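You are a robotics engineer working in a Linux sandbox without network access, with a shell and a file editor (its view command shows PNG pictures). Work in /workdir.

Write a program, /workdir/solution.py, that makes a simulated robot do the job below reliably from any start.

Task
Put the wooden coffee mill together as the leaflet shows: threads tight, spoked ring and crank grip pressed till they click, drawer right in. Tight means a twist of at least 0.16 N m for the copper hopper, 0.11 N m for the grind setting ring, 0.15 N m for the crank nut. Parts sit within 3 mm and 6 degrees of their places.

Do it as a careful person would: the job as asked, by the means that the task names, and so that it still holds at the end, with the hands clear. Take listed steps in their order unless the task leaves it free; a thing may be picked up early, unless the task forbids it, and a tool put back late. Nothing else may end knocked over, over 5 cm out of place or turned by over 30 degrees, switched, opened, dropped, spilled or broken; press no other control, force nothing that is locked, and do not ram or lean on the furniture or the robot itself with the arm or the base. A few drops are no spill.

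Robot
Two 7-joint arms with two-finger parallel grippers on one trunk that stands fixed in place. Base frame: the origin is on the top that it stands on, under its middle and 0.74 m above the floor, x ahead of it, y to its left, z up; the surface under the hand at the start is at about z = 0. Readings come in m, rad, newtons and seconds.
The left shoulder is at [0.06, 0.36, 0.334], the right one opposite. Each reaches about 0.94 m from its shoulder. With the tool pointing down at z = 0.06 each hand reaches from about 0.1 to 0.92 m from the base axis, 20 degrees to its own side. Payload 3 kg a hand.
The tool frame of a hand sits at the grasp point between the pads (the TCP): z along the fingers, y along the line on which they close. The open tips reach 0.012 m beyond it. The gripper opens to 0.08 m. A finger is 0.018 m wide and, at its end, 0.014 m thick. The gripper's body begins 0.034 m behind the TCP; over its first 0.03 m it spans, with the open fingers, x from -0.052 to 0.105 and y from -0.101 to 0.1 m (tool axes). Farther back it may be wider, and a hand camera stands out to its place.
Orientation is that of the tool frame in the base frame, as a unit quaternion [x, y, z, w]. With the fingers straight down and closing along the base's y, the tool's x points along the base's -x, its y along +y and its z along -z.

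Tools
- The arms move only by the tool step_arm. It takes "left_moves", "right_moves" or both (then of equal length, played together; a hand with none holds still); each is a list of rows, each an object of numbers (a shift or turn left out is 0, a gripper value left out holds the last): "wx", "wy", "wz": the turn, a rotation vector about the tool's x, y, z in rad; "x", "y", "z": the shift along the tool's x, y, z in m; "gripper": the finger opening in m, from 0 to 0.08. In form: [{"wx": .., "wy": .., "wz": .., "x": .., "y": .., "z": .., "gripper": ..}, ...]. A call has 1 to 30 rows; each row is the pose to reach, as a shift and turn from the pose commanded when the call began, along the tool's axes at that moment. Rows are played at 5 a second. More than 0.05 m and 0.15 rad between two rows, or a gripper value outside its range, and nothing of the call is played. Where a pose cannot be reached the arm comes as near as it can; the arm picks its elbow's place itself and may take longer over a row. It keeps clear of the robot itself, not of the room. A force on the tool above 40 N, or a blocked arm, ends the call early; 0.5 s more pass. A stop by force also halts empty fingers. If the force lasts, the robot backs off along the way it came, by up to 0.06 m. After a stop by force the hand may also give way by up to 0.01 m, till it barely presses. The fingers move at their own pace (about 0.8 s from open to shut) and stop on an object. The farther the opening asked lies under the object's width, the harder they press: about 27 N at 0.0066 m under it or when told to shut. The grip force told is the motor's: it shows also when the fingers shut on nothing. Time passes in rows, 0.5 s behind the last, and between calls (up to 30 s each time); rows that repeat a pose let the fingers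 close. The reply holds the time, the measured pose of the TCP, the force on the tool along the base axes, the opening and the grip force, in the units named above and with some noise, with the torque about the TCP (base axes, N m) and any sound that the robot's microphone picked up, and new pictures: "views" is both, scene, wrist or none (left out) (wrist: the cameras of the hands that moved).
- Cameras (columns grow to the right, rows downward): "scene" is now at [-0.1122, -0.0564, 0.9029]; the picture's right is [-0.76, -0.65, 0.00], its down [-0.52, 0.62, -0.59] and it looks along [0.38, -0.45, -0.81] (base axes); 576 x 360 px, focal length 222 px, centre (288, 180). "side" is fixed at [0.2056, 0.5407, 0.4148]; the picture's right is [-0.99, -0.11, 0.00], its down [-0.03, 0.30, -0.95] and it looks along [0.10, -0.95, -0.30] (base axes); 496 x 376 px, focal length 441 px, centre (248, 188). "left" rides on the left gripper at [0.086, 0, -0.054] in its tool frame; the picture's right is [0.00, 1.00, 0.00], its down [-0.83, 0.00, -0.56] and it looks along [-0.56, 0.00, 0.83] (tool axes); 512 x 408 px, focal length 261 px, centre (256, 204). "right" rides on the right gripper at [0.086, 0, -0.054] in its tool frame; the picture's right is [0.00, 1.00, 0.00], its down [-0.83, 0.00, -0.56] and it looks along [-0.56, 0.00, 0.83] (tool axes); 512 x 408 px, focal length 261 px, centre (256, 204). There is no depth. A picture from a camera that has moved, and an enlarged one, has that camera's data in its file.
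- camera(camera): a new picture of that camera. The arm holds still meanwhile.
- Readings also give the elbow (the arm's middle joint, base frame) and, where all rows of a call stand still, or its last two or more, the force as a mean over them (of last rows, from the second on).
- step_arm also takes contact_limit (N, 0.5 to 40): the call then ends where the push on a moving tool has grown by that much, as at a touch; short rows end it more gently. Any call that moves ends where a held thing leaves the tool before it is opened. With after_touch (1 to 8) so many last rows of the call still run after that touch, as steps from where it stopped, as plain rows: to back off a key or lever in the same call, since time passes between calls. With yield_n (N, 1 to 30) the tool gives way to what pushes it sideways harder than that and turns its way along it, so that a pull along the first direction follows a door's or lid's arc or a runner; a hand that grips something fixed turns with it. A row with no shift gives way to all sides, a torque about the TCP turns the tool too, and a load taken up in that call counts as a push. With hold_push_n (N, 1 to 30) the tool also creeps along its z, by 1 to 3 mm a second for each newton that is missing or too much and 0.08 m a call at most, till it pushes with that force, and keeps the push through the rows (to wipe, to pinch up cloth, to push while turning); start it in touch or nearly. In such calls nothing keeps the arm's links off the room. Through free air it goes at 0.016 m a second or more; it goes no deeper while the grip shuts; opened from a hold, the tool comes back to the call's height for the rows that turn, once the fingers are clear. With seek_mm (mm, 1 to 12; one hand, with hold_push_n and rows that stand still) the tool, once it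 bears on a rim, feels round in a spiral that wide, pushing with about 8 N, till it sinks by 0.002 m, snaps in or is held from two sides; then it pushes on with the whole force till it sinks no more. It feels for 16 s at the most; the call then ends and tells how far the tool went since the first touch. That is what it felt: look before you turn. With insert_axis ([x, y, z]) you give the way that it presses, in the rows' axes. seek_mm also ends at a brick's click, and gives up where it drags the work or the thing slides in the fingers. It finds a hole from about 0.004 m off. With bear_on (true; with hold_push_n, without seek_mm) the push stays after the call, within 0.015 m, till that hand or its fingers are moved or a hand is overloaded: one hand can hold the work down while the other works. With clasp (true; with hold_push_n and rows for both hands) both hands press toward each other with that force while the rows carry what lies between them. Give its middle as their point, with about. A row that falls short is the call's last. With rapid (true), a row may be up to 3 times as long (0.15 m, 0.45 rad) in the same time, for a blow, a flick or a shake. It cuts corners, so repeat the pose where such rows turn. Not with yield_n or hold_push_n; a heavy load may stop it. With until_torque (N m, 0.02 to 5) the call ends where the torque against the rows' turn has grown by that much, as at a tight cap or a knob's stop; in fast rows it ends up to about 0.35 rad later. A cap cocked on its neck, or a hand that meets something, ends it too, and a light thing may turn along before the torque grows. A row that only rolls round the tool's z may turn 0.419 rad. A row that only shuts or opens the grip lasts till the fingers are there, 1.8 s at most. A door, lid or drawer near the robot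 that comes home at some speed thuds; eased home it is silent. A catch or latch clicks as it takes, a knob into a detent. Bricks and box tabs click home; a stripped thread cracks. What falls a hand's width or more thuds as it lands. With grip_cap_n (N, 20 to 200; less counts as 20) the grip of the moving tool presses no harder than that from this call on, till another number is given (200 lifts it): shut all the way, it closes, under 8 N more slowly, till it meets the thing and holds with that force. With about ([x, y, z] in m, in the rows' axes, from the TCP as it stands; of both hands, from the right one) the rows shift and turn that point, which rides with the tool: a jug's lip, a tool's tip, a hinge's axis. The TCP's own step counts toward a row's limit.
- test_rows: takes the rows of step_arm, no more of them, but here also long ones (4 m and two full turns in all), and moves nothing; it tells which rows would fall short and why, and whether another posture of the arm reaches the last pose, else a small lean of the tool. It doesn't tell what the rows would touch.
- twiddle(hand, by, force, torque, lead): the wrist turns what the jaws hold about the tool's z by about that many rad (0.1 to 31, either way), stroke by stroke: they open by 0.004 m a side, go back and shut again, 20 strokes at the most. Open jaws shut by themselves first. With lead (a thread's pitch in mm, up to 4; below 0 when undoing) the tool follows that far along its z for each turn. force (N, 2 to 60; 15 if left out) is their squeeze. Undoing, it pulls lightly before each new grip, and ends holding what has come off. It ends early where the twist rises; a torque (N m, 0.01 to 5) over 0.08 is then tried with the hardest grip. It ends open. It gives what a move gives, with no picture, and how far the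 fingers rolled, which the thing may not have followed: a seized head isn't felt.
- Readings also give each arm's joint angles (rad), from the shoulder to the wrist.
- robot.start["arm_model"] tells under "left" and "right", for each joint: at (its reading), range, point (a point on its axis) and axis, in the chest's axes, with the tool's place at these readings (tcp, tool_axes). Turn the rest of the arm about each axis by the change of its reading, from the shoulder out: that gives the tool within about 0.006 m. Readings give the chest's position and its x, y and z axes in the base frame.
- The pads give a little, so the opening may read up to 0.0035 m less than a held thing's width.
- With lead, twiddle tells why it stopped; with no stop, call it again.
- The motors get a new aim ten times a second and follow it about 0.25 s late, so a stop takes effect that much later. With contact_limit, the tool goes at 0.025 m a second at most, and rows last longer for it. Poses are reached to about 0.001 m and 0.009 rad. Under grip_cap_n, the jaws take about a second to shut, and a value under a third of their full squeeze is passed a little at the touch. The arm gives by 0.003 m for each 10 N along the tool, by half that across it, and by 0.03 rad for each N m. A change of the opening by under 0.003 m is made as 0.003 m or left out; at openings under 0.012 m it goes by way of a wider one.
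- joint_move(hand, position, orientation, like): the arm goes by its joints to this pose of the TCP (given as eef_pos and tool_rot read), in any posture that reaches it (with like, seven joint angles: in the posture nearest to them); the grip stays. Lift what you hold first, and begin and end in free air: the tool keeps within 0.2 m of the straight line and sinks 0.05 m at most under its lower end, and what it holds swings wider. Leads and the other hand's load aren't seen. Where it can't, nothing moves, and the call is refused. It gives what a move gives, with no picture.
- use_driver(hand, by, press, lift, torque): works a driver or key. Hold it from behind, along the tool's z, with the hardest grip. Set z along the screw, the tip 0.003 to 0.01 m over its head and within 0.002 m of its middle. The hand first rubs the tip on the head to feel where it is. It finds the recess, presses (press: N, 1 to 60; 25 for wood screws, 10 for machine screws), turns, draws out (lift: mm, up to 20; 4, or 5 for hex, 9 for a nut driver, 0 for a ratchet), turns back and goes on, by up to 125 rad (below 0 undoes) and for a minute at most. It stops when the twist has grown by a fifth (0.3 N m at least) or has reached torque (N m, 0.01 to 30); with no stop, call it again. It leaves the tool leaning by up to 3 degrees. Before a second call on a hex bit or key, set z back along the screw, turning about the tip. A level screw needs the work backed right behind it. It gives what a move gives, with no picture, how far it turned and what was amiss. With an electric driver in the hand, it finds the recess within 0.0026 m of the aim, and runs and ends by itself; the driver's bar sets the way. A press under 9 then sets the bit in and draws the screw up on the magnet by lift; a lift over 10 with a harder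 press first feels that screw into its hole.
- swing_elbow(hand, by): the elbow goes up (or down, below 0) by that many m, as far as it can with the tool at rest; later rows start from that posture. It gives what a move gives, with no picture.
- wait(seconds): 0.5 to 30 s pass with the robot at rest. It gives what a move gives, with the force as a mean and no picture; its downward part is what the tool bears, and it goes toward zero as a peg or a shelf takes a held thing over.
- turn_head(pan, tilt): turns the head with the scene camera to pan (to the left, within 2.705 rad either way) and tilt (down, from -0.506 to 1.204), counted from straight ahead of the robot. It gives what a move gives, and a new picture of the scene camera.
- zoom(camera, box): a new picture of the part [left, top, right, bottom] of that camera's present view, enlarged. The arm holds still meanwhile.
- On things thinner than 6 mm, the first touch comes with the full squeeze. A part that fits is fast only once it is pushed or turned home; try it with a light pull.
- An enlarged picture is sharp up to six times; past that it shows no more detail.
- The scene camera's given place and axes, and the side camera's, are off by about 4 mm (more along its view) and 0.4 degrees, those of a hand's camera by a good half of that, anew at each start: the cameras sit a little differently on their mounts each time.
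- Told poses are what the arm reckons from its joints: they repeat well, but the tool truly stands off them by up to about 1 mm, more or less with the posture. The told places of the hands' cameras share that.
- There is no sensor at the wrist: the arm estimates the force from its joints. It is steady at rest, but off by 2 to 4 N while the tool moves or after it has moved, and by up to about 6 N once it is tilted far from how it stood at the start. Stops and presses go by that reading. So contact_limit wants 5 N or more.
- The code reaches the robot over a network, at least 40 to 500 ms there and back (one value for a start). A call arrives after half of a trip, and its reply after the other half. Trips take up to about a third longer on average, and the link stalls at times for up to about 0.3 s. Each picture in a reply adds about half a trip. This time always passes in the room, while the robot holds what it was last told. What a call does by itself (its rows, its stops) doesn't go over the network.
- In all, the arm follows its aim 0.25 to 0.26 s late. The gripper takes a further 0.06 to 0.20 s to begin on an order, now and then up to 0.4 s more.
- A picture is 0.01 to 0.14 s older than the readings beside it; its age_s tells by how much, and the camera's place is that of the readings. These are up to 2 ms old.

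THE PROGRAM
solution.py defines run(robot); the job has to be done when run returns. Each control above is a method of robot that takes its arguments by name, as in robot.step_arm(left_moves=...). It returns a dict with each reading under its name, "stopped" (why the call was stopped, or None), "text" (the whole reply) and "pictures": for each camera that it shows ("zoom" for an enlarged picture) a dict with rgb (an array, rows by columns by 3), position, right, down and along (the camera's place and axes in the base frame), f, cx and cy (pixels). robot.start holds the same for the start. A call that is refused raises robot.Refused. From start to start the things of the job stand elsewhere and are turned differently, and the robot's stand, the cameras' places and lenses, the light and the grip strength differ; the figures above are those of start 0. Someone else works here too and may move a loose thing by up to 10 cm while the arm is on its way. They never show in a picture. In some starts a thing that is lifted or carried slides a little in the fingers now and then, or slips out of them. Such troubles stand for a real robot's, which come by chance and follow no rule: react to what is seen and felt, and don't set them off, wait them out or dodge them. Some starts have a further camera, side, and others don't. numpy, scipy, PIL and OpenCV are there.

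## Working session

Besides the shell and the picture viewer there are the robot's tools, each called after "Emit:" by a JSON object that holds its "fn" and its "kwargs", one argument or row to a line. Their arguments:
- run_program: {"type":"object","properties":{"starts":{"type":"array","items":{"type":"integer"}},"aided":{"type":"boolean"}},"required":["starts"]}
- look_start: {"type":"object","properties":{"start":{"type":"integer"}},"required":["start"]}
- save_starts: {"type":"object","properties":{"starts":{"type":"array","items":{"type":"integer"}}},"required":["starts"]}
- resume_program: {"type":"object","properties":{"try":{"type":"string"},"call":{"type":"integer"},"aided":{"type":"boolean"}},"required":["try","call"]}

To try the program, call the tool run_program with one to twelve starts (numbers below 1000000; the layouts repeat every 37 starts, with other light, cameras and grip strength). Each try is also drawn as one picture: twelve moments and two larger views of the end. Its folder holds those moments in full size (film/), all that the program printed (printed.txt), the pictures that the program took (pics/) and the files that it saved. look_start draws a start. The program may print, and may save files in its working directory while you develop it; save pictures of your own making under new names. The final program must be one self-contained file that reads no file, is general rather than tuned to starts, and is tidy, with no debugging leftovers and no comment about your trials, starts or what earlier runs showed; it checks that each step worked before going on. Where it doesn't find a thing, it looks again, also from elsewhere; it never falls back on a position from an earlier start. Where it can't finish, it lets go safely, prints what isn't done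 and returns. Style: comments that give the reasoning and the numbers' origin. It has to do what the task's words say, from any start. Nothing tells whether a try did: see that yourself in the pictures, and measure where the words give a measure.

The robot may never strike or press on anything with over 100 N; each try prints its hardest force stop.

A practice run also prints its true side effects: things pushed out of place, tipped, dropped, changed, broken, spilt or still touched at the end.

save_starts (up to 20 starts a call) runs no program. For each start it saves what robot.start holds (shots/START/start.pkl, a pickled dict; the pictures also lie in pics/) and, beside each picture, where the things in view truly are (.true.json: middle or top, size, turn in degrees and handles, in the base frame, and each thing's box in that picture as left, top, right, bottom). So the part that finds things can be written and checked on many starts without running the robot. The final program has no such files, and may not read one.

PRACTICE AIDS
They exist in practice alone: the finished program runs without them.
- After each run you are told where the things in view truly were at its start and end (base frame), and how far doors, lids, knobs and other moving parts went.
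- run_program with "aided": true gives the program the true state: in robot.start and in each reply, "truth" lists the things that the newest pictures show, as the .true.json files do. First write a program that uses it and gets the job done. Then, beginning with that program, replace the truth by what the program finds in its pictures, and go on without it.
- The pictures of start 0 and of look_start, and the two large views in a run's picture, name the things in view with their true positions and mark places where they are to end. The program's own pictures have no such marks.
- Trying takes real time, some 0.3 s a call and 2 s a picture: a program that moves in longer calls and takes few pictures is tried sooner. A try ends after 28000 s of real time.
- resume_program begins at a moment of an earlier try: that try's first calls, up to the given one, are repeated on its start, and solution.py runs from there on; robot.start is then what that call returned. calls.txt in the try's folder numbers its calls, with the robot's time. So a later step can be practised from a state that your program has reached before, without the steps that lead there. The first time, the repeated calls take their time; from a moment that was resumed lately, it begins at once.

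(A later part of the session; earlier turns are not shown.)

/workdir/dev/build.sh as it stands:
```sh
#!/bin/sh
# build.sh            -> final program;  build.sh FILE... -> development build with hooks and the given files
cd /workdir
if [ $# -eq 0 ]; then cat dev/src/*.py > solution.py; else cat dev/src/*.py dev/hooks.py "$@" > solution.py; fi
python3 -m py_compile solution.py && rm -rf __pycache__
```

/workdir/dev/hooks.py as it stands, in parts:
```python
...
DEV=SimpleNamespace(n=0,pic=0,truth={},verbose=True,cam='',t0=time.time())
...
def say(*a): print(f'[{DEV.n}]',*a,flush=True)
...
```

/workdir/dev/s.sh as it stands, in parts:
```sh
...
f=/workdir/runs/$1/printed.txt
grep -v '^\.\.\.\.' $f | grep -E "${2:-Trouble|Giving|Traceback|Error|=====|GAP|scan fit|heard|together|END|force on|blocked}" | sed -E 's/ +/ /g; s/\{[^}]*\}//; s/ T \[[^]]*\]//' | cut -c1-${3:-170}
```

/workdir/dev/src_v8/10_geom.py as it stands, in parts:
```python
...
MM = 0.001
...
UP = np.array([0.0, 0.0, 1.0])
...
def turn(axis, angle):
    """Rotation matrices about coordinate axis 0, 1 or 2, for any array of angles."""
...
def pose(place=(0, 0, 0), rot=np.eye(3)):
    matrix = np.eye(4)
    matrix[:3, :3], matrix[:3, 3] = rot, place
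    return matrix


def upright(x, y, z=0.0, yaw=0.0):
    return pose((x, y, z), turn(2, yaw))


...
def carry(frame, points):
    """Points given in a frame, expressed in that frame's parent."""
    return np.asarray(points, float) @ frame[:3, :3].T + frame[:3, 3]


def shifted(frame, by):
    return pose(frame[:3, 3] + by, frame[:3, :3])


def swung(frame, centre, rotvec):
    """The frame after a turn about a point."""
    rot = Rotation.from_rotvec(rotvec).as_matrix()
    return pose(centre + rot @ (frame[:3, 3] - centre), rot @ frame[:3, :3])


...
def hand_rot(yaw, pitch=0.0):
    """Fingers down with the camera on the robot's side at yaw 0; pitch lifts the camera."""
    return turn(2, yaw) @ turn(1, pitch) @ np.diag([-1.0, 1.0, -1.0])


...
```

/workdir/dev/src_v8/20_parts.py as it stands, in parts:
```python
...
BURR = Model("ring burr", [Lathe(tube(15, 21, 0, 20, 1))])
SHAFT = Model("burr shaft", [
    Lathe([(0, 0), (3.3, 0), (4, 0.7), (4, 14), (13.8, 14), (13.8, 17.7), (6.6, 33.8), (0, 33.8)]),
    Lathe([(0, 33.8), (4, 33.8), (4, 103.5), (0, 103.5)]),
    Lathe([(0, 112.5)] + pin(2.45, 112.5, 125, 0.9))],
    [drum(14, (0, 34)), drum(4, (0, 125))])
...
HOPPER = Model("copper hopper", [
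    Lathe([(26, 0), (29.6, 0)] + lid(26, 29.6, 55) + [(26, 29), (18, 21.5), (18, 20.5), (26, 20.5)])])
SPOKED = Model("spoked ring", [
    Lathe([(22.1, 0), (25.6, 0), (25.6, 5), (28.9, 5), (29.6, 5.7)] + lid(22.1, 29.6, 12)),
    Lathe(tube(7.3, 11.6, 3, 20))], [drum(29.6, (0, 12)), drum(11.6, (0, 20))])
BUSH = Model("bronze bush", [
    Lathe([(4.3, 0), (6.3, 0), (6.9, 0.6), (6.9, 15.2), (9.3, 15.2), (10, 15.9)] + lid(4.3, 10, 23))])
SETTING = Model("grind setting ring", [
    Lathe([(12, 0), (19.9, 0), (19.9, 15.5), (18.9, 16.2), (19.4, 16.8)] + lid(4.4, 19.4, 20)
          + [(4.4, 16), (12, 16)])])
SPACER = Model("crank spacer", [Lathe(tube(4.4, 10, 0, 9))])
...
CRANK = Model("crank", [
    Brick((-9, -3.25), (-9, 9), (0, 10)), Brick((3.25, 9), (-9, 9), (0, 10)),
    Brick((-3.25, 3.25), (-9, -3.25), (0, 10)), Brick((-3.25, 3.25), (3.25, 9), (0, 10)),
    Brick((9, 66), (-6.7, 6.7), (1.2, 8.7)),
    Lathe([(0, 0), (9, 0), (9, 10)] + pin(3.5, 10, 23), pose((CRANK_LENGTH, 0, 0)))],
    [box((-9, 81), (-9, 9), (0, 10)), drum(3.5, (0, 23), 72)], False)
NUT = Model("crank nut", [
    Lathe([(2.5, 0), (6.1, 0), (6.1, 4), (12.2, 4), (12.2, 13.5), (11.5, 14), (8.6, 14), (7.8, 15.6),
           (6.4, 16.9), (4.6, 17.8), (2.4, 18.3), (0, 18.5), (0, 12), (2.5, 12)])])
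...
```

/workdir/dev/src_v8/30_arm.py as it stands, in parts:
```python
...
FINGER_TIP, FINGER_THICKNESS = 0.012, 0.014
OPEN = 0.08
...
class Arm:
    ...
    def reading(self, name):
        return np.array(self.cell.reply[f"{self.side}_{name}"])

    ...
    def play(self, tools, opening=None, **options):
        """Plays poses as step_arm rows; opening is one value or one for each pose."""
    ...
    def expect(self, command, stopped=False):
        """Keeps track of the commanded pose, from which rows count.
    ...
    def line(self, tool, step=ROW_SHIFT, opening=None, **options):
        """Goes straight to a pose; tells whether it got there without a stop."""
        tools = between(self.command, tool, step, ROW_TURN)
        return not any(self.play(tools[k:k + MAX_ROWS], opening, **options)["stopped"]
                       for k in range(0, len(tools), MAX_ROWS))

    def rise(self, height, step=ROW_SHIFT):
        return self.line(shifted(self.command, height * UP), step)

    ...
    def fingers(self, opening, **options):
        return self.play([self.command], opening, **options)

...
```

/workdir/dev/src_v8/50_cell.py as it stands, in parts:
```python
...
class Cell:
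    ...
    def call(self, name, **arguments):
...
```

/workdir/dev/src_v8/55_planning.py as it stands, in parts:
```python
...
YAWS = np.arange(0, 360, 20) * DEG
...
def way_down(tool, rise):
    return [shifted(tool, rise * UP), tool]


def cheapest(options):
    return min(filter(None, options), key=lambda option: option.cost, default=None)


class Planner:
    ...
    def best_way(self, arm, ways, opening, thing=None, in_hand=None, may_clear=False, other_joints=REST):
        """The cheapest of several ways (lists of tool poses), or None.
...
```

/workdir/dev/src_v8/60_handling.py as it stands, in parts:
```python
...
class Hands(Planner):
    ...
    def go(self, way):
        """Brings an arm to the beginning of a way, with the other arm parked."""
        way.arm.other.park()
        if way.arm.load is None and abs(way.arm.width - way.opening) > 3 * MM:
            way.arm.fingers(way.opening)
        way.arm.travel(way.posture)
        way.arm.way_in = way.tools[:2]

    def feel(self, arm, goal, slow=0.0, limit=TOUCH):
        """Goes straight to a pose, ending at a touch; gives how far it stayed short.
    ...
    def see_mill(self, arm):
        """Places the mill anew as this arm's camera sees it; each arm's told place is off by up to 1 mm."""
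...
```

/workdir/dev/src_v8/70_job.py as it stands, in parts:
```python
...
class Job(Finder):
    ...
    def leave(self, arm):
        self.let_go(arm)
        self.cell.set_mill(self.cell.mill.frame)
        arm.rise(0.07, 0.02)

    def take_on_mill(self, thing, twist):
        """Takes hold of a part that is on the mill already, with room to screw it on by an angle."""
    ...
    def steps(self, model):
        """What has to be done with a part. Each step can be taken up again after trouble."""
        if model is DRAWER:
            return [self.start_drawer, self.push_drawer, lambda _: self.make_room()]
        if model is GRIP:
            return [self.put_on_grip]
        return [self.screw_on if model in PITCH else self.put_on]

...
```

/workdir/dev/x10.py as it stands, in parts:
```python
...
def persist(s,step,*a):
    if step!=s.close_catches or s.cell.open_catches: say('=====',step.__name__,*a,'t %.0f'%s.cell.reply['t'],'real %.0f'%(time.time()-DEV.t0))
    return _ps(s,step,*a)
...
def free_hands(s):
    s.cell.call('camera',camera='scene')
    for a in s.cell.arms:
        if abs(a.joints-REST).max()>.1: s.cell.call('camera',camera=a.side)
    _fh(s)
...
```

```bash
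cd /workdir && cat > dev/x15.py <<'EOF'
# experiment: pop the spoked ring and press it home in several ways
def lg(tag,arm): say(' ',tag,'cmd %.2f z %.2f'%(arm.command[2,3]*1e3,arm.tool[2,3]*1e3),'F',arm.reading('wrist_force'),'T',arm.reading('wrist_torque'),'w%.1f'%(arm.width*1e3),'open',arm.cell.open_catches)
def pop(job):
    cell=job.cell; th=cell.things[NUT] if cell.things[NUT] in cell.fitted else cell.things[SETTING]
    arm=job.take_on_mill(th,0); base=arm.command; lg('held',arm)
    for a in np.arange(1,9):
        t=base@pose((0,0,0),turn(0,a*0.01)) if th.model is SETTING else base@pose((0,a*0.5e-3,0))
        arm.play([t]*2); lg('tilt %d'%a,arm)
        if cell.open_catches: break
    arm.fingers(arm.hold.opening); lg('opened',arm)
    arm.play([base]); job.leave(arm)
def tips(job,shift=0):
    cell=job.cell; top=cell.things[SETTING]; opening=0.031
    def ways():
        t=carry(top.frame,(0,0,top.model.height+FINGER_TIP+5*MM))
        return [way_down(pose(t,hand_rot(yaw)),0.06) for yaw in YAWS]
    way=cheapest(job.best_way(arm,ways(),opening,top) for arm in cell.arms)
    arm=way.arm; job.go(way); arm.fingers(OPEN); job.see_mill(arm); arm.fingers(opening)
    tool=pose(ways()[0][1][:3,3],way.tools[1][:3,:3]); arm.line(shifted(tool,0.045*UP))
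    job.feel(arm,shifted(tool,-7*MM*UP),0.012); lg('touch '+arm.side,arm); return arm
def push(job,arm,limit=34):
    for _ in range(30):
        p=arm.reading('wrist_force')[2]; step=0.5*MM if p<26 else 0.25*MM
        if p>limit or not job.cell.open_catches: return
        r=arm.play([shifted(arm.command,-step*k*UP) for k in range(1,5)]); lg('push',arm)
        if r['stopped']: return
def wiggle(job,arm):
    base=arm.command; tip=carry(base,(0,0,FINGER_TIP))
    for ax,a in itertools.product((0,1),(0.02,-0.02)):
        if not job.cell.open_catches: return
        r=arm.play([swung(base,tip,a*base[:3,ax])]*3); lg('wiggle %d %.2f'%(ax,a),arm)
        if r['stopped']: return
    for d in ((1,0,0),(-1,0,0),(0,1,0),(0,-1,0)):
        if not job.cell.open_catches: return
        r=arm.play([base@pose(np.array(d)*0.8*MM)]*3); lg('slide %s'%(d,),arm)
        if r['stopped']: return
    for a in (0.06,-0.06):
        if not job.cell.open_catches: return
        r=arm.play([base@upright(0,0,0,a)]*3); lg('turn %s'%(a,),arm)
        if r['stopped']: return
def v_tips(job):
    arm=tips(job); push(job,arm,27)
    if job.cell.open_catches:
        job.cell.call('wait',seconds=2); lg('waited',arm); wiggle(job,arm)
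    push(job,arm,39); arm.rise(0.06,0.02)
def v_plain(job):
    arm=tips(job); push(job,arm,39); arm.rise(0.06,0.02)
def v_hold(job):
    arm=tips(job)
    for n in (20,30):
        if job.cell.open_catches:
            arm.play([arm.command]*25,hold_push_n=n); arm.expect(arm.tool,True); lg('hold %d'%n,arm)
    if job.cell.open_catches:
        arm.play([arm.command]*25,hold_push_n=30,yield_n=2); arm.expect(arm.tool,True); lg('hold+yield',arm)
    arm.rise(0.06,0.02)
def v_grip(job):
    cell=job.cell; th=cell.things[SETTING]
    arm=job.take_on_mill(th,0); arm.fingers(0,grip_cap_n=200); lg('held '+arm.side,arm); z=arm.tool[2,3]
    for _ in range(12):
        p=arm.reading('wrist_force')[2]; step=0.5*MM if p<26 else 0.25*MM
        if p>36 or not cell.open_catches or z-arm.tool[2,3]>0.007: break
        r=arm.play([shifted(arm.command,-step*k*UP) for k in range(1,5)]); lg('push',arm)
        if r['stopped']: break
    arm.line(pose(arm.tool[:3,3],arm.command[:3,:3])); job.leave(arm)
def trials(job,order):
    for v in order:
        try:
            if not job.cell.open_catches: say('##### pop'); pop(job)
            if not job.cell.open_catches: say('no pop'); continue
            say('#####',v.__name__); v(job); say('##### ->',v.__name__,'CLOSED' if not job.cell.open_catches else 'still open')
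        except (Trouble,job.cell.robot.Refused) as e:
            say('trouble',e); job.free_hands()
def run(robot):
    DEV.verbose=False
    try:
        job=Job(Cell(robot)); cell=job.cell; job.persist(job.survey)
        a=cell.mill.frame[1,3]<-0.15
        for m in (BURR,SHAFT,HOPPER,SPOKED,BUSH,SETTING):
            for step in job.steps(m): job.persist(step,cell.things[m])
        trials(job,[v_plain,v_grip,v_tips,v_hold,v_grip,v_plain] if a else [v_tips,v_hold,v_grip,v_plain,v_tips,v_grip])
        for m in (SPACER,CRANK,NUT):
            for step in job.steps(m): job.persist(step,cell.things[m])
        trials(job,[v_plain,v_grip,v_tips,v_hold] if a else [v_tips,v_hold,v_grip,v_plain])
    except Exception: traceback.print_exc(file=__import__('sys').stdout,limit=-3)
    say('END real %.0f'%(time.time()-DEV.t0)); print('.'*2400)
EOF
sh dev/build.sh dev/x10.py dev/x15.py
```

```text
(no output)
```

Emit:
{"fn": "run_program", "kwargs": {
  "starts": [43,61],
  "aided": true
}}

```text
start 43: the program ran to its end; ended at 1185 s after 558 calls; force stops 0; side effects: none; picture: runs/046_start43/film.png
truly, at the start (base frame, m): wooden coffee mill middle [0.41, -0.17, 0.04], turned -90.0 degrees; grounds drawer middle [0.264, -0.414, 0.022], turned 150.0 degrees; ring burr middle [0.284, -0.167, 0.01], turned -28.0 degrees; burr shaft middle [0.425, -0.319, 0.066], turned -100.0 degrees; bronze bush middle [0.513, -0.425, 0.012], turned 180.0 degrees; mill crank middle [0.192, -0.038, 0.012], turned -31.0 degrees; copper hopper middle [0.111, -0.157, 0.028], turned 36.0 degrees; spoked bearing ring middle [0.482, 0.089, 0.01], turned 178.0 degrees; grind setting ring middle [0.431, -0.06, 0.01], turned -28.0 degrees; crank nut middle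 [0.41, 0.048, 0.009], turned -1.0 degrees; crank grip middle [0.244, 0.038, 0.014], turned -104.0 degrees; leaflet middle [0.622, -0.179, 0.133], turned -90.0 degrees; shaft holder middle [0.418, -0.353, 0.014], turned -100.0 degrees; mesh filter middle [0.44, 0.2, 0.032], turned -90.0 degrees
truly, at the end (base frame, m): wooden coffee mill middle [0.407, -0.168, 0.04], turned -95.0 degrees; grounds drawer middle [0.264, -0.414, 0.022], turned 150.0 degrees; ring burr middle [0.407, -0.169, 0.08], turned 77.0 degrees; burr shaft middle [0.407, -0.168, 0.121], turned 88.0 degrees; bronze bush middle [0.407, -0.168, 0.136], turned 82.0 degrees; crank spacer middle [0.407, -0.168, 0.156], turned 74.0 degrees; mill crank middle [0.403, -0.132, 0.172], turned 97.0 degrees; copper hopper middle [0.407, -0.168, 0.097], turned 9.0 degrees; spoked bearing ring middle [0.407, -0.168, 0.13], turned -38.0 degrees; grind setting ring middle [0.407, -0.168, 0.142], turned -143.0 degrees; crank nut middle [0.407, -0.167, 0.181], turned 122.0 degrees; crank grip middle [0.244, 0.038, 0.014], turned -104.0 degrees; leaflet middle [0.622, -0.179, 0.133], turned -90.0 degrees; shaft holder middle [0.418, -0.353, 0.014], turned -100.0 degrees; teal dripper middle [0.31, 0.189, 0.033], turned -90.0 degrees; mesh filter middle [0.44, 0.2, 0.032], turned -90.0 degrees
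47 z 187.50 F [ 3.4 -1.3  0.1] T [ 0.28  0.31 -0.01] w38.2 open 0
[553] no pop
[553] END real 1389
.............................................................................................................................................................................................................................................................................................................................................................................................................................................................................................................................................................................................................................................................................................................................................................................................................................................................................................................................................................................................................................................................................................................................................................................................................................................................................................................................................................................................................................................................................................................................................................................................................................................................................................................................................................................................................................................................................................................................................................................................................................................................................................................................................................................................................................................................................................................................................................................................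...................................................................................................

start 61: the program ran to its end; ended at 1392 s after 590 calls; force stops 2, the hardest at 44 N; side effects: none; picture: runs/046_start61/film.png
truly, at the start (base frame, m): wooden coffee mill middle [0.408, -0.133, 0.04], turned -89.0 degrees; grounds drawer middle [0.359, -0.439, 0.022], turned 71.0 degrees; ring burr middle [0.186, -0.191, 0.01], turned -43.0 degrees; burr shaft middle [0.437, -0.256, 0.066], turned -99.0 degrees; bronze bush middle [0.336, -0.262, 0.012], turned -137.0 degrees; crank spacer middle [0.352, -0.284, 0.004], turned 89.0 degrees; mill crank middle [0.177, -0.123, 0.012], turned -14.0 degrees; copper hopper middle [0.246, -0.03, 0.028], turned 104.0 degrees; spoked bearing ring middle [0.37, 0.124, 0.01], turned -90.0 degrees; grind setting ring middle [0.403, -0.02, 0.01], turned 113.0 degrees; crank nut middle [0.213, 0.114, 0.009], turned -134.0 degrees; crank grip middle [0.288, 0.066, 0.014], turned -67.0 degrees; leaflet middle [0.605, -0.146, 0.133], turned -92.0 degrees; shaft holder middle [0.431, -0.291, 0.014], turned -99.0 degrees; mesh filter middle [0.44, 0.25, 0.032], turned -90.0 degrees; leaflet middle [0.624, 0.435, 0.133], turned -90.0 degrees
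truly, at the end (base frame, m): wooden coffee mill middle [0.408, -0.133, 0.04], turned -90.0 degrees; grounds drawer middle [0.359, -0.439, 0.022], turned 71.0 degrees; ring burr middle [0.408, -0.134, 0.08], turned 6.0 degrees; burr shaft middle [0.408, -0.133, 0.121], turned 91.0 degrees; bronze bush middle [0.408, -0.133, 0.136], turned -100.0 degrees; crank spacer middle [0.408, -0.133, 0.156], turned -1.0 degrees; mill crank middle [0.402, -0.098, 0.173], turned 99.0 degrees; copper hopper middle [0.408, -0.133, 0.097], turned -158.0 degrees; spoked bearing ring middle [0.408, -0.134, 0.13], turned 8.0 degrees; grind setting ring middle [0.408, -0.134, 0.142], turned 16.0 degrees; crank nut middle [0.408, -0.133, 0.18], turned -164.0 degrees; crank grip middle [0.288, 0.066, 0.014], turned -67.0 degrees; leaflet middle [0.605, -0.146, 0.133], turned -92.0 degrees; shaft holder middle [0.43, -0.291, 0.014], turned -99.0 degrees; teal dripper middle [0.31, 0.239, 0.033], turned -90.0 degrees; mesh filter middle [0.44, 0.25, 0.032], turned -90.0 degrees
2.3  2.9] T [ 0.13  0.02 -0.14] w30.9 open 1
[581] ##### -> v_plain still open
[581] END real 1566
.........................................................................................................................................................................................................................................................................................................................................................................................................................................................................................................................................................................................................................................................................................................................................................................................................................................................................................................................................................................................................................................................................................................................................................................................................................................................................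.......................................................................................................................................................................................................................................................................................................................................................................................................................................................................................................................................................................................................................................................................................................................................................................................................................................................................................................................................................................................................................................................................................................................................................................................................................
```

```bash
cd /workdir && for s in 61; do echo "== $s"; grep -v '^\.\.\.\.' runs/046_start$s/printed.txt | sed -E 's/ +/ /g; s/\{[^}]*\}//' | grep -E '#####|cmd |heard|rouble|no pop' | cut -c1-130 | head -190; done
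```

```text
== 61
[188] step_arm r  [ 408.5 -132.9 147. ] F [-4.2, -7.4, 19.6] T [0.32, 0.39, -0.27] w 21.6 | heard: snap
Trouble: the hand met something on its way to the grind setting ring. Trying again.
Trouble: the grind setting ring is not where it was. Trying again.
[283] ##### pop
[290] held cmd 153.16 z 152.80 F [-0.7 -0.5 0.8] T [-0.05 0.08 0.24] w38.9 open 0
[291] tilt 1 cmd 153.16 z 152.80 F [-1. -0.6 0.8] T [-0.04 -0.11 0.23] w38.9 open 0
[292] tilt 2 cmd 153.16 z 152.80 F [-1.2 0.1 1.2] T [-0.02 -0.29 0.18] w38.9 open 0
[293] tilt 3 cmd 153.16 z 152.80 F [-0.4 0.1 1.1] T [-0.03 -0.23 0.17] w38.9 open 0
[294] tilt 4 cmd 153.16 z 152.90 F [ 2.1 -0.4 0.6] T [-0.08 -0.28 0.2 ] w38.9 open 0
[295] tilt 5 cmd 153.16 z 153.20 F [ 2.1 -0.8 1.3] T [-0.04 -0.26 0.12] w38.8 open 0
[296] tilt 6 cmd 153.16 z 153.30 F [ 2.1 -2.2 0.7] T [ 0.04 -0.32 0.13] w38.8 open 0
[297] tilt 7 cmd 153.16 z 153.70 F [ 2.2 -1.9 1.3] T [ 0.04 -0.34 0.13] w38.8 open 0
[298] tilt 8 cmd 153.16 z 153.90 F [ 2.2 -1.5 1.4] T [ 0.04 -0.39 0.11] w38.8 open 0
[299] opened cmd 153.16 z 152.70 F [-0.6 -1. 0.5] T [0.05 0.04 0.2 ] w53.8 open 0
[302] no pop
[302] ##### pop
[308] held cmd 153.25 z 153.80 F [0.2 0. 0.1] T [-0.06 0.08 0.3 ] w38.9 open 0
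[309] tilt 1 cmd 153.25 z 153.80 F [-0.2 0.1 0.3] T [-0.06 -0.12 0.29] w38.8 open 0
[310] tilt 2 cmd 153.25 z 154.00 F [-0.2 -0.4 1. ] T [ 0.06 -0.11 0.2 ] w38.6 open 0
[311] tilt 3 cmd 153.25 z 153.90 F [-1.2 -0.5 2.7] T [ 0.13 -0.2 0.16] w38.6 open 0
[312] tilt 4 cmd 153.25 z 154.00 F [-0.1 -0.6 0.5] T [ 0.09 -0.22 0.16] w38.6 open 0
[313] tilt 5 cmd 153.25 z 153.90 F [-0.2 0.2 2.1] T [ 0.08 -0.18 0.15] w38.6 open 0
[314] tilt 6 cmd 153.25 z 153.80 F [-0.3 -0.3 0. ] T [ 0.11 -0.29 0.15] w38.6 open 0
[315] tilt 7 cmd 153.25 z 153.80 F [-0.8 -0.2 -0.5] T [ 0.13 -0.31 0.16] w38.8 open 0
[316] tilt 8 cmd 153.25 z 154.00 F [ 3. -0.1 -0.4] T [ 0. -0.35 0.12] w38.8 open 0
[317] opened cmd 153.25 z 153.80 F [0. 0.7 0.2] T [-0.06 0.02 0.2 ] w53.8 open 0
[320] no pop
[320] ##### pop
[326] held cmd 153.28 z 153.30 F [ 2.1 1.1 -0.2] T [-0.1 0.15 0.17] w38.6 open 0
[327] tilt 1 cmd 153.28 z 153.30 F [ 1.2 0.8 -0.3] T [-0.03 -0.05 0.21] w38.6 open 0
[328] tilt 2 cmd 153.28 z 153.30 F [ 0.6 1. -0.2] T [-0.02 -0.24 0.16] w38.6 open 0
[329] tilt 3 cmd 153.28 z 153.20 F [-0.3 1.3 -0.1] T [-0.06 -0.33 0.15] w38.6 open 0
[330] tilt 4 cmd 153.28 z 153.20 F [-1.3 1.2 -0.4] T [-0.03 -0.41 0.16] w38.6 open 0
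[331] tilt 5 cmd 153.28 z 153.30 F [-1. 1. -0.1] T [-0.04 -0.25 0.15] w38.6 open 0
[332] tilt 6 cmd 153.28 z 153.50 F [ 2.8 -0.1 0.3] T [-0.08 -0.3 0.22] w38.6 open 0
[333] tilt 7 cmd 153.28 z 153.50 F [3. 0.2 0.5] T [-0.06 -0.36 0.19] w38.6 open 0
[334] tilt 8 cmd 153.28 z 153.80 F [3.3 0.1 0.6] T [ 0.03 -0.44 0.15] w38.6 open 0
[335] opened cmd 153.28 z 153.00 F [-0.5 -0.8 0.6] T [ 0.04 -0.02 0.26] w53.6 open 0
[338] no pop
[338] ##### pop
[344] held cmd 153.28 z 153.30 F [-0.7 0.1 1. ] T [ 0.07 -0.06 0.2 ] w38.6 open 0
[345] tilt 1 cmd 153.28 z 153.20 F [-0.5 0.2 1.3] T [ 0.1 -0.22 0.18] w38.6 open 0
[346] tilt 2 cmd 153.28 z 153.20 F [-0.4 0.2 1.4] T [ 0.1 -0.26 0.15] w38.6 open 0
[347] tilt 3 cmd 153.28 z 153.20 F [-0.5 0.5 1. ] T [ 0.11 -0.33 0.15] w38.6 open 0
[348] tilt 4 cmd 153.28 z 153.10 F [-0.6 0.9 1.3] T [ 0.06 -0.33 0.15] w38.6 open 0
[349] tilt 5 cmd 153.28 z 153.40 F [ 2.3 -0.1 1.4] T [ 0.01 -0.24 0.14] w38.4 open 0
[350] tilt 6 cmd 153.28 z 153.50 F [2.3 0.1 1.1] T [-0.02 -0.36 0.13] w38.4 open 0
[351] tilt 7 cmd 153.28 z 153.70 F [ 1.5 -0.2 1.4] T [ 0.01 -0.49 0.15] w38.4 open 0
[352] tilt 8 cmd 153.28 z 153.80 F [ 1.7 -1.6 1. ] T [ 0.12 -0.47 0.13] w38.4 open 0
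[353] opened cmd 153.28 z 153.80 F [-1.2 0.2 0.4] T [-0.01 -0.05 0.17] w53.3 open 0
[356] no pop
[356] ##### pop
[362] held cmd 153.21 z 153.20 F [-0.1 0.4 1.9] T [-0.08 -0.06 0.18] w38.4 open 0
[363] tilt 1 cmd 153.21 z 153.20 F [-0.2 0.1 1.4] T [-0.05 -0.27 0.15] w38.4 open 0
[364] tilt 2 cmd 153.21 z 153.10 F [-0.7 0.7 1.8] T [-0.08 -0.35 0.08] w38.4 open 0
[365] tilt 3 cmd 153.21 z 153.10 F [-1. 0.5 1.7] T [-0.08 -0.37 0.06] w38.4 open 0
[366] tilt 4 cmd 153.21 z 153.10 F [-1.8 0.2 1.4] T [-0.07 -0.38 0.03] w38.4 open 0
[367] tilt 5 cmd 153.21 z 153.00 F [-1.9 0. 1.3] T [-0.03 -0.39 0.04] w38.4 open 0
[368] tilt 6 cmd 153.21 z 153.40 F [ 2.7 -1.2 1.4] T [ 0.02 -0.27 0.05] w38.2 open 0
[369] tilt 7 cmd 153.21 z 153.50 F [ 3.1 -0.4 1.3] T [ 0.06 -0.33 0. ] w38.1 open 0
[370] tilt 8 cmd 153.21 z 153.60 F [ 3.1 -0.4 0.9] T [ 0.09 -0.38 0.03] w38.1 open 0
[371] opened cmd 153.21 z 153.20 F [-0.2 0.2 -0.2] T [-0.01 0.02 0.13] w54.0 open 0
[374] no pop
[374] ##### pop
[380] held cmd 153.24 z 153.30 F [-0.2 0.1 0.1] T [-0.02 -0.01 0.28] w37.9 open 0
[381] tilt 1 cmd 153.24 z 153.30 F [-0.1 -0.4 0.2] T [ 0.04 -0.19 0.25] w37.9 open 0
[382] tilt 2 cmd 153.24 z 153.20 F [-0.6 0.5 0.3] T [-0.02 -0.28 0.17] w38.1 open 0
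[383] tilt 3 cmd 153.24 z 153.20 F [-0.6 0.3 0.5] T [-0.02 -0.25 0.17] w37.9 open 0
[384] tilt 4 cmd 153.24 z 153.10 F [-1.2 -0.2 0. ] T [ 0.03 -0.27 0.15] w37.9 open 0
[385] tilt 5 cmd 153.24 z 153.10 F [-1.2 0.5 -0.6] T [-0.02 -0.29 0.16] w37.8 open 0
[386] tilt 6 cmd 153.24 z 153.30 F [ 1.5 -0.1 -0.8] T [-0.16 -0.29 0.24] w37.7 open 0
[387] tilt 7 cmd 153.24 z 153.40 F [ 2.1 0.2 -0.2] T [-0.08 -0.4 0.19] w37.7 open 0
[388] tilt 8 cmd 153.24 z 153.50 F [ 2.6 0.2 -0.7] T [-0.02 -0.51 0.16] w37.7 open 0
[389] opened cmd 153.24 z 153.20 F [ 0.5 0.9 -0.6] T [-0.11 0.04 0.24] w53.6 open 0
[392] no pop
[492] ##### pop
[499] held cmd 187.58 z 188.50 F [-1.3 -1.5 0.4] T [ 0.18 -0.09 -0.03] w23.2 open 0
[500] tilt 1 cmd 187.58 z 188.50 F [-4.5 -1.4 4. ] T [ 0.05 -0.01 -0.15] w23.2 open 0
[501] tilt 2 cmd 187.58 z 188.50 F [-4.4 -1.4 3.9] T [ 0.04 -0.01 -0.14] w23.2 open 0
[502] tilt 3 cmd 187.58 z 188.40 F [-5.9 -1.3 4.5] T [ 0.05 0. -0.15] w23.2 open 0
[503] step_arm r  [ 409.6 -132.3 189.1] F [-5.6, -1.2, 4.6] T [-0.05, 0.17, -0.23] w 23.2 | heard: pop
[503] tilt 4 cmd 187.58 z 189.10 F [-5.6 -1.2 4.6] T [-0.05 0.17 -0.23] w23.2 open 1
[504] opened cmd 187.58 z 189.20 F [-0.1 -1.1 0.3] T [ 0.11 0.05 -0.22] w38.4 open 1
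[507] ##### v_tips
[518] touch left cmd 165.60 z 165.60 F [-1. 1.3 1.2] T [-0.12 -0.04 0.17] w31.4 open 1
[519] push cmd 163.60 z 165.50 F [-1.5 2. 4.7] T [-0.09 -0.02 0.17] w31.4 open 1
[520] push cmd 161.60 z 165.40 F [-2.6 3.7 9. ] T [-0.08 0.02 0.18] w31.5 open 1
[521] push cmd 165.10 z 165.10 F [-3.5 5. 13.1] T [-0.05 0.05 0.18] w31.5 open 1
[522] push cmd 163.10 z 165.00 F [-4.6 4.2 16.7] T [-0.04 0.07 0.18] w31.5 open 1
[523] push cmd 161.10 z 164.80 F [-5.3 5.6 20.5] T [-0.03 0.1 0.18] w31.5 open 1
[524] push cmd 164.60 z 164.60 F [-5.8 6.6 23.1] T [-0.01 0.13 0.19] w31.5 open 1
[525] push cmd 162.60 z 164.00 F [-4.5 7.4 27.4] T [-0.02 0.15 0.19] w31.5 open 1
[526] waited cmd 162.60 z 164.00 F [-4.5 7.2 27.4] T [-0.01 0.15 0.19] w31.5 open 1
[527] wiggle 0 0.02 cmd 162.60 z 164.00 F [-4.9 8. 27. ] T [-0.05 -0.24 0.22] w30.7 open 1
[528] wiggle 0 -0.02 cmd 162.60 z 164.10 F [-2.1 6.1 26. ] T [0.02 0.38 0.1 ] w31.6 open 1
[529] wiggle 1 0.02 cmd 162.60 z 164.00 F [-4.7 7.4 26.8] T [-0.15 0.23 0.18] w31.4 open 1
[530] wiggle 1 -0.02 cmd 162.60 z 164.00 F [-5.1 7.4 27.3] T [0.04 0.11 0.18] w31.6 open 1
[531] slide (1, 0, 0) cmd 162.60 z 164.00 F [-5.3 4. 26.1] T [-0.07 0.1 0.25] w31.6 open 1
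[532] slide (-1, 0, 0) cmd 162.60 z 164.00 F [-3.1 5.7 26.3] T [-0.06 0.09 0.21] w31.6 open 1
[533] slide (0, 1, 0) cmd 162.60 z 164.00 F [-5.7 6.9 27. ] T [-0.05 0.09 0.24] w31.6 open 1
[534] slide (0, -1, 0) cmd 162.60 z 164.00 F [-3.3 5.8 26.4] T [-0.06 0.07 0.22] w31.6 open 1
[535] turn 0.06 cmd 162.60 z 163.90 F [-2.9 3.1 24.5] T [-0.06 0.09 0.23] w31.5 open 1
[536] turn -0.06 cmd 162.60 z 164.10 F [-4.1 5.5 24.3] T [0.06 0.16 0.12] w29.8 open 1
[537] push cmd 160.60 z 164.10 F [-5.2 7.5 28.7] T [0.1 0.2 0.11] w29.8 open 1
[538] push cmd 164.10 z 164.10 F [-5.6 8. 30.5] T [0.11 0.21 0.13] w29.8 open 1
[539] push cmd 163.10 z 164.10 F [-6.1 8.7 32.7] T [0.13 0.23 0.13] w29.8 open 1
[540] push cmd 162.10 z 164.10 F [-6.1 8.7 32.7] T [0.13 0.23 0.14] w29.8 open 1
[541] push cmd 161.10 z 164.00 F [-6.6 9.7 34.8] T [0.13 0.25 0.14] w29.8 open 1
[542] push cmd 160.10 z 164.00 F [-7.2 10.5 36.8] T [0.15 0.26 0.14] w29.8 open 1
[543] push cmd 164.30 z 164.30 F [-2.2 2. 1.6] T [-0.26 -0.21 0.24] w28.6 open 1
[544] ##### -> v_tips still open
[544] ##### v_hold
[551] touch left cmd 162.15 z 164.10 F [-1.6 0.5 4.1] T [-0.13 0.03 0.22] w31.5 open 1
[552] hold 20 cmd 163.90 z 163.90 F [-3.6 3.4 19.5] T [-0.06 0.13 0.19] w31.6 open 1
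[553] hold 30 cmd 163.90 z 163.90 F [-6.1 7.1 29.6] T [0. 0.18 0.18] w31.6 open 1
[554] hold+yield cmd 163.80 z 163.80 F [-0.1 0.5 30.7] T [-0.12 -0.06 0.19] w31.6 open 1
[555] ##### -> v_hold still open
[555] ##### v_grip
[555] trouble no hand reaches the grind setting ring on the mill
[558] ##### v_plain
[571] touch right cmd 162.03 z 164.20 F [ 0.3 -3.3 5.1] T [ 0.14 -0.11 -0.03] w30.9 open 1
[572] push cmd 164.20 z 164.20 F [-1. -4.7 10.3] T [ 0.12 -0.08 -0.02] w30.9 open 1
[573] push cmd 162.20 z 164.10 F [-2.9 -5.8 15.5] T [ 0.09 -0.05 -0.02] w30.9 open 1
[574] push cmd 160.20 z 164.10 F [-4.6 -6.9 20.9] T [ 0.06 0. -0.01] w30.9 open 1
[575] push cmd 164.00 z 164.00 F [-6.4 -8.1 26. ] T [ 0.04 0.03 -0.03] w30.9 open 1
[576] push cmd 163.00 z 164.00 F [-7.2 -8.6 28.4] T [ 0.03 0.04 -0.03] w30.9 open 1
[577] push cmd 162.00 z 164.00 F [-8.1 -9.2 30.9] T [ 0.02 0.05 -0.01] w30.9 open 1
[578] push cmd 161.00 z 163.90 F [-9. -9.8 33.6] T [ 0.01 0.07 -0.02] w30.9 open 1
[579] push cmd 160.00 z 163.90 F [ -9.7 -10.2 36.1] T [-0.01 0.1 -0.02] w30.9 open 1
[580] push cmd 164.30 z 164.30 F [-0.6 -2.3 2.9] T [ 0.13 0.02 -0.14] w30.9 open 1
[581] ##### -> v_plain still open
```

```bash
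cd /workdir && f() { grep -v '^\.\.\.\.' runs/$1/printed.txt | sed -E 's/ +/ /g; s/\{[^}]*\}//; s/ T \[[^]]*\]//' | grep -vE 'scan fit|SURVEY|plan |in hand|mill at|move '; }; f 045_start49 | awk '/^\[680\] landed/{p=1} p' | cut -c1-150; echo; f 045_start56 | awk '/^\[53[0-9]\]/{p=1} p' | cut -c1-190 | head -24; echo; f 045_start63 | awk '/aim_crank/{p=1} p' | cut -c1-150 | head -30;  echo; f 045_start43 | awk '/^\[509\]/{p=1} p' | cut -c1-150
```

```text
[680] landed crank [ 0.53 0.31 161.48]
[682] ===== screw_on crank nut t 2642 real 3315
[690] fit099 crank nut at [347.71 -9.39 0.09] yaw 0.0 tilt 0.0 share 0.90 
[700] fit102 burr shaft at [ 359.39 -206.04 57.8 ] yaw -98.9 tilt 0.0 share 0.92 
[700] guide [ 0.11 -0.3 0. ] turn 0
[702] step_arm r  [ 359.4 -206.1 192.7] F [-2.8, -2.0, 0.0] w 24.1 | stopped in row 24 (right hand): touch
[703] step_arm r  [ 359.8 -205.7 192.7] F [-2.8, -2.4, 1.0] w 24.1 | stopped in row 6 (right hand): touch
[703] landed crank nut [ -0.18 0.48 177.2 ]
[707] twiddle r  [ 359.8 -204.3 190.7] F [-0.6, -1.3, -0.8] w 38.5 | fingers rolled: 19.199 / strokes: 7
[708] twiddle r  [ 359.5 -204. 188.7] F [-1.6, 0.0, 0.1] w 38.5 | fingers rolled: 15.708 / strokes: 6
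[709] twiddle r  [ 358.6 -204. 188. ] F [0.2, -0.1, 1.1] w 37.4 | fingers rolled: 7.679 / strokes: 5 / stopped: the twist at the wrist rose to the tor
[710] twiddle r  [ 358.5 -204.4 188.6] F [-0.8, -0.8, 0.3] w 37.0 | fingers rolled: 0.925 / strokes: 2 / stopped: the twist at the wrist rose to the t
[723] fit105 crank at [ 358.18 -203.75 161.39] yaw 97.4 tilt 0.6 share 0.91 
[727] fit107 crank nut at [ 358.3 -204.14 171.24] yaw 21.2 tilt 0.0 share 0.77 
[727] GAP crank nut 0.1
[727] ===== put_on_grip crank grip t 2920 real 3705
[734] fit108 crank grip at [141.72 31.79 11.9 ] yaw -77.9 tilt 84.0 share 0.93 
[749] fit110 crank grip at [346.39 -50.06 -0.09] yaw -160.0 tilt 0.0 share 0.96 
[753] fit111 crank grip at [345.2 -50.44 0. ] yaw -160.0 tilt 0.0 share 0.92 
[764] fit114 crank at [ 358.98 -204.22 161.64] yaw 97.3 tilt 0.0 share 0.81 
[764] guide [-0.96 1.05 0. ] turn 0
[766] step_arm l  [ 349.6 -132. 208.8] F [-0.2, 1.5, 0.7] w 27.0 | stopped in row 15 (left hand): touch
[767] step_arm l  [ 348.6 -131.8 198.8] F [-1.6, 1.4, 2.9] w 27.0 | stopped in row 17 (left hand): touch
[768] step_arm l  [ 349. -131.9 198.7] F [-1.1, 1.8, 3.2] w 27.0 | stopped in row 6 (left hand): touch
[768] landed crank grip [-70.33 -21.57 171.73]
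[779] step_arm l  [ 351.9 -129.8 185.1] F [-1.5, 1.7, 1.3] w 46.6 | heard: snap
[781] ===== aim_crank crank grip t 3027 real 3792
[787] fit117 crank at [ 358.18 -203.74 161.56] yaw 97.9 tilt 0.6 share 0.92 
[805] fit120 crank at [ 359.73 -205.35 161.38] yaw -95.3 tilt 1.1 share 0.89 
[823] fit123 crank at [ 358.77 -205.6 161.39] yaw -99.3 tilt 0.6 share 0.93 
The coffee mill is put together.
[827] END real 3886 cpu 447 MB 496

[536] fit086 crank at [ 372.57 -127.12 160.82] yaw 97.3 tilt 0.0 share 0.90 
[536] guide [-0.08 1.04 0. ] turn 0
[538] step_arm r  [363.9 -56.6 200.1] F [2.3, -0.6, 2.5] w 27.0 | stopped in row 24 (right hand): touch
[539] step_arm r  [364.5 -56.2 198.7] F [3.1, -1.5, 2.8] w 27.0 | stopped in row 6 (right hand): touch
[540] step_arm r  [363.9 -56.1 198.8] F [3.5, 1.6, 2.7] w 27.0 | heard: pop / stopped in row 4 (right hand): touch
[540] landed crank grip [-71.05 -16.73 171.78]
[550] step_arm l  [365.6 -52.6 184.5] F [0.4, -0.3, -1.0] w 46.5 | heard: snap
[552] ===== close_catches t 1418 real 2296
[575] step_arm l  [ 374.2 -129.1 164.7] F [-1.1, -2.6, -0.2] w 30.9 | heard: snap / stopped in row 2 (left hand): the force on the tool passed its limit at 40 N (the readings are from after 
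[576] ===== aim_crank crank grip t 1473 real 2380
[584] fit091 crank at [ 373.12 -127.95 161. ] yaw 97.9 tilt 0.7 share 0.93 
[599] fit094 crank at [ 373.23 -128.95 160.97] yaw -96.1 tilt 0.2 share 0.91 
The coffee mill is put together.
[602] END real 2470 cpu 370 MB 220

[536] ===== aim_crank crank grip t 1378 real 2170
[543] fit094 crank at [ 354.23 -110.53 161.35] yaw 95.9 tilt 0.6 share 0.91 
[552] step_arm r  [ 354.1 -111.3 188.4] F [-1.0, 2.3, 1.1] w 24.1 | heard: pop
[559] fit097 crank at [ 353.48 -111.54 161.9 ] yaw -54.2 tilt 0.2 share 0.88 
[559] ===== close_catches t 1433 real 2313
[579] step_arm r  [ 354.9 -112.3 165.6] F [-2.2, 0.9, -0.1] w 30.9 | stopped in row 19 (right hand): touch
[580] step_arm r  [ 355. -112.2 165.6] F [-2.5, 0.8, -0.4] w 30.8 | stopped in row 4 (right hand): touch
[611] step_arm r  [ 355.6 -112.1 164.4] F [-1.6, -0.5, 0.8] w 30.6 | stopped in row 19 (right hand): touch
[612] step_arm r  [ 354.9 -111.9 164.4] F [-1.1, -0.4, 0.6] w 30.6 | stopped in row 3 (right hand): touch
[643] step_arm l  [ 354.8 -111.1 164.4] F [-1.2, -0.2, 3.2] w 31.3 | stopped in row 19 (left hand): touch
[662] fit105 spoked ring at [ 353.2 -111.4 120.62] yaw -133.4 tilt 0.0 share 0.94 
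[662] GAP spoked ring 0.1
[663] fit106 crank grip at [ 395.37 -169.73 172.17] yaw -33.9 tilt 0.0 share 0.95 
[663] GAP crank grip 0.7
A catch sits in its place and bears the full push, but its click was not heard.
The coffee mill is put together.
[666] END real 2612 cpu 368 MB 221
```

```bash
cd /workdir && for s in 43; do echo "== $s"; grep -v '^\.\.\.\.' runs/046_start$s/printed.txt | sed -E 's/ +/ /g; s/\{[^}]*\}//' | grep -E '#####|heard|rouble|no pop|tilt [48]' | cut -c1-130 | head -60; done; grep -h -o 'heard: [a-z ,]*' runs/0[234]*/printed.txt | sort | uniq -c
```

```text
== 43
[184] step_arm r  [ 410.1 -169.4 147.1] F [-0.3, -4.6, 18.0] T [0.12, 0.41, -0.29] w 21.3 | heard: snap
[257] ##### pop
[268] step_arm r  [ 411. -168.3 153.9] F [0.6, -1.5, 0.9] T [-0.01, -0.03, 0.08] w 37.5 | heard: pop
[268] tilt 4 cmd 153.31 z 153.90 F [ 0.6 -1.5 0.9] T [-0.01 -0.03 0.08] w37.5 open 1
[269] step_arm r  [ 410.3 -168.4 153.4] F [1.0, -1.6, -0.3] T [0.12, 0.07, 0.01] w 53.5 | heard: snap
[272] no pop
[272] ##### pop
[286] tilt 4 cmd 153.13 z 154.10 F [-2.4 0.4 0.2] T [ 0.04 -0.54 0.01] w38.7 open 0
[290] tilt 8 cmd 153.13 z 154.50 F [2.7 0.1 2.7] T [ 0.1 -0.71 -0.12] w38.9 open 0
[294] no pop
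[294] ##### pop
[304] tilt 4 cmd 153.03 z 152.50 F [-1.6 1.2 -0.6] T [ 0.11 -0.53 -0.08] w38.9 open 0
[308] tilt 8 cmd 153.03 z 152.40 F [ 1.4 -0.2 0. ] T [ 0.05 -0.62 -0.04] w39.2 open 0
[312] no pop
[312] ##### pop
[322] tilt 4 cmd 153.08 z 152.70 F [-1.7 0.5 1.7] T [ 0.2 -0.58 -0.01] w38.9 open 0
[326] tilt 8 cmd 153.08 z 153.30 F [2.4 0.6 2.3] T [ 0.1 -0.61 -0.08] w39.0 open 0
[330] no pop
[330] ##### pop
[340] tilt 4 cmd 153.20 z 153.20 F [-2. -0.1 -0.7] T [ 0.25 -0.59 -0.11] w38.9 open 0
[344] tilt 8 cmd 153.20 z 153.40 F [-2. 0.5 -0.7] T [ 0.04 -0.66 -0.06] w38.9 open 0
[348] no pop
[348] ##### pop
[358] tilt 4 cmd 153.15 z 152.30 F [-1.3 -1.1 -0.6] T [ 0.27 -0.47 0.04] w38.9 open 0
[362] tilt 8 cmd 153.15 z 153.10 F [ 1.6 -0.1 -0.4] T [ 0.25 -0.91 -0.1 ] w38.9 open 0
[366] no pop
Trouble: the crank nut slipped out of the fingers. Trying again.
[480] ##### pop
[491] tilt 4 cmd 187.64 z 187.80 F [ 7.7 -4.6 0.8] T [0.03 0.17 0.12] w23.2 open 0
[495] tilt 8 cmd 187.64 z 187.80 F [11.5 -5.6 1.5] T [0.23 0.08 0.03] w23.2 open 0
[499] no pop
[499] ##### pop
[509] tilt 4 cmd 187.30 z 187.00 F [ 5.2 -5.7 0.2] T [ 0.32 -0.04 -0.06] w23.2 open 0
[513] tilt 8 cmd 187.30 z 187.00 F [ 9.4 -4.8 -0.3] T [ 0.26 -0.03 -0.05] w23.2 open 0
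[517] no pop
[517] ##### pop
[527] tilt 4 cmd 187.50 z 187.40 F [ 6.5 -1. 2. ] T [-0.1 0.27 0.09] w23.2 open 0
[531] tilt 8 cmd 187.50 z 187.50 F [10.6 -3. 1.9] T [-0.11 0.25 0.05] w23.2 open 0
[535] no pop
[535] ##### pop
[545] tilt 4 cmd 187.47 z 187.50 F [ 6.7 -3.8 0. ] T [0.18 0.23 0.06] w23.2 open 0
[549] tilt 8 cmd 187.47 z 187.60 F [11.6 -4. 0.2] T [ 0.24 0.27 -0.03] w23.2 open 0
[553] no pop
      7 heard: pop
     10 heard: pop 
     75 heard: snap
      5 heard: snap 
      2 heard: thud
      2 heard: thud 
```

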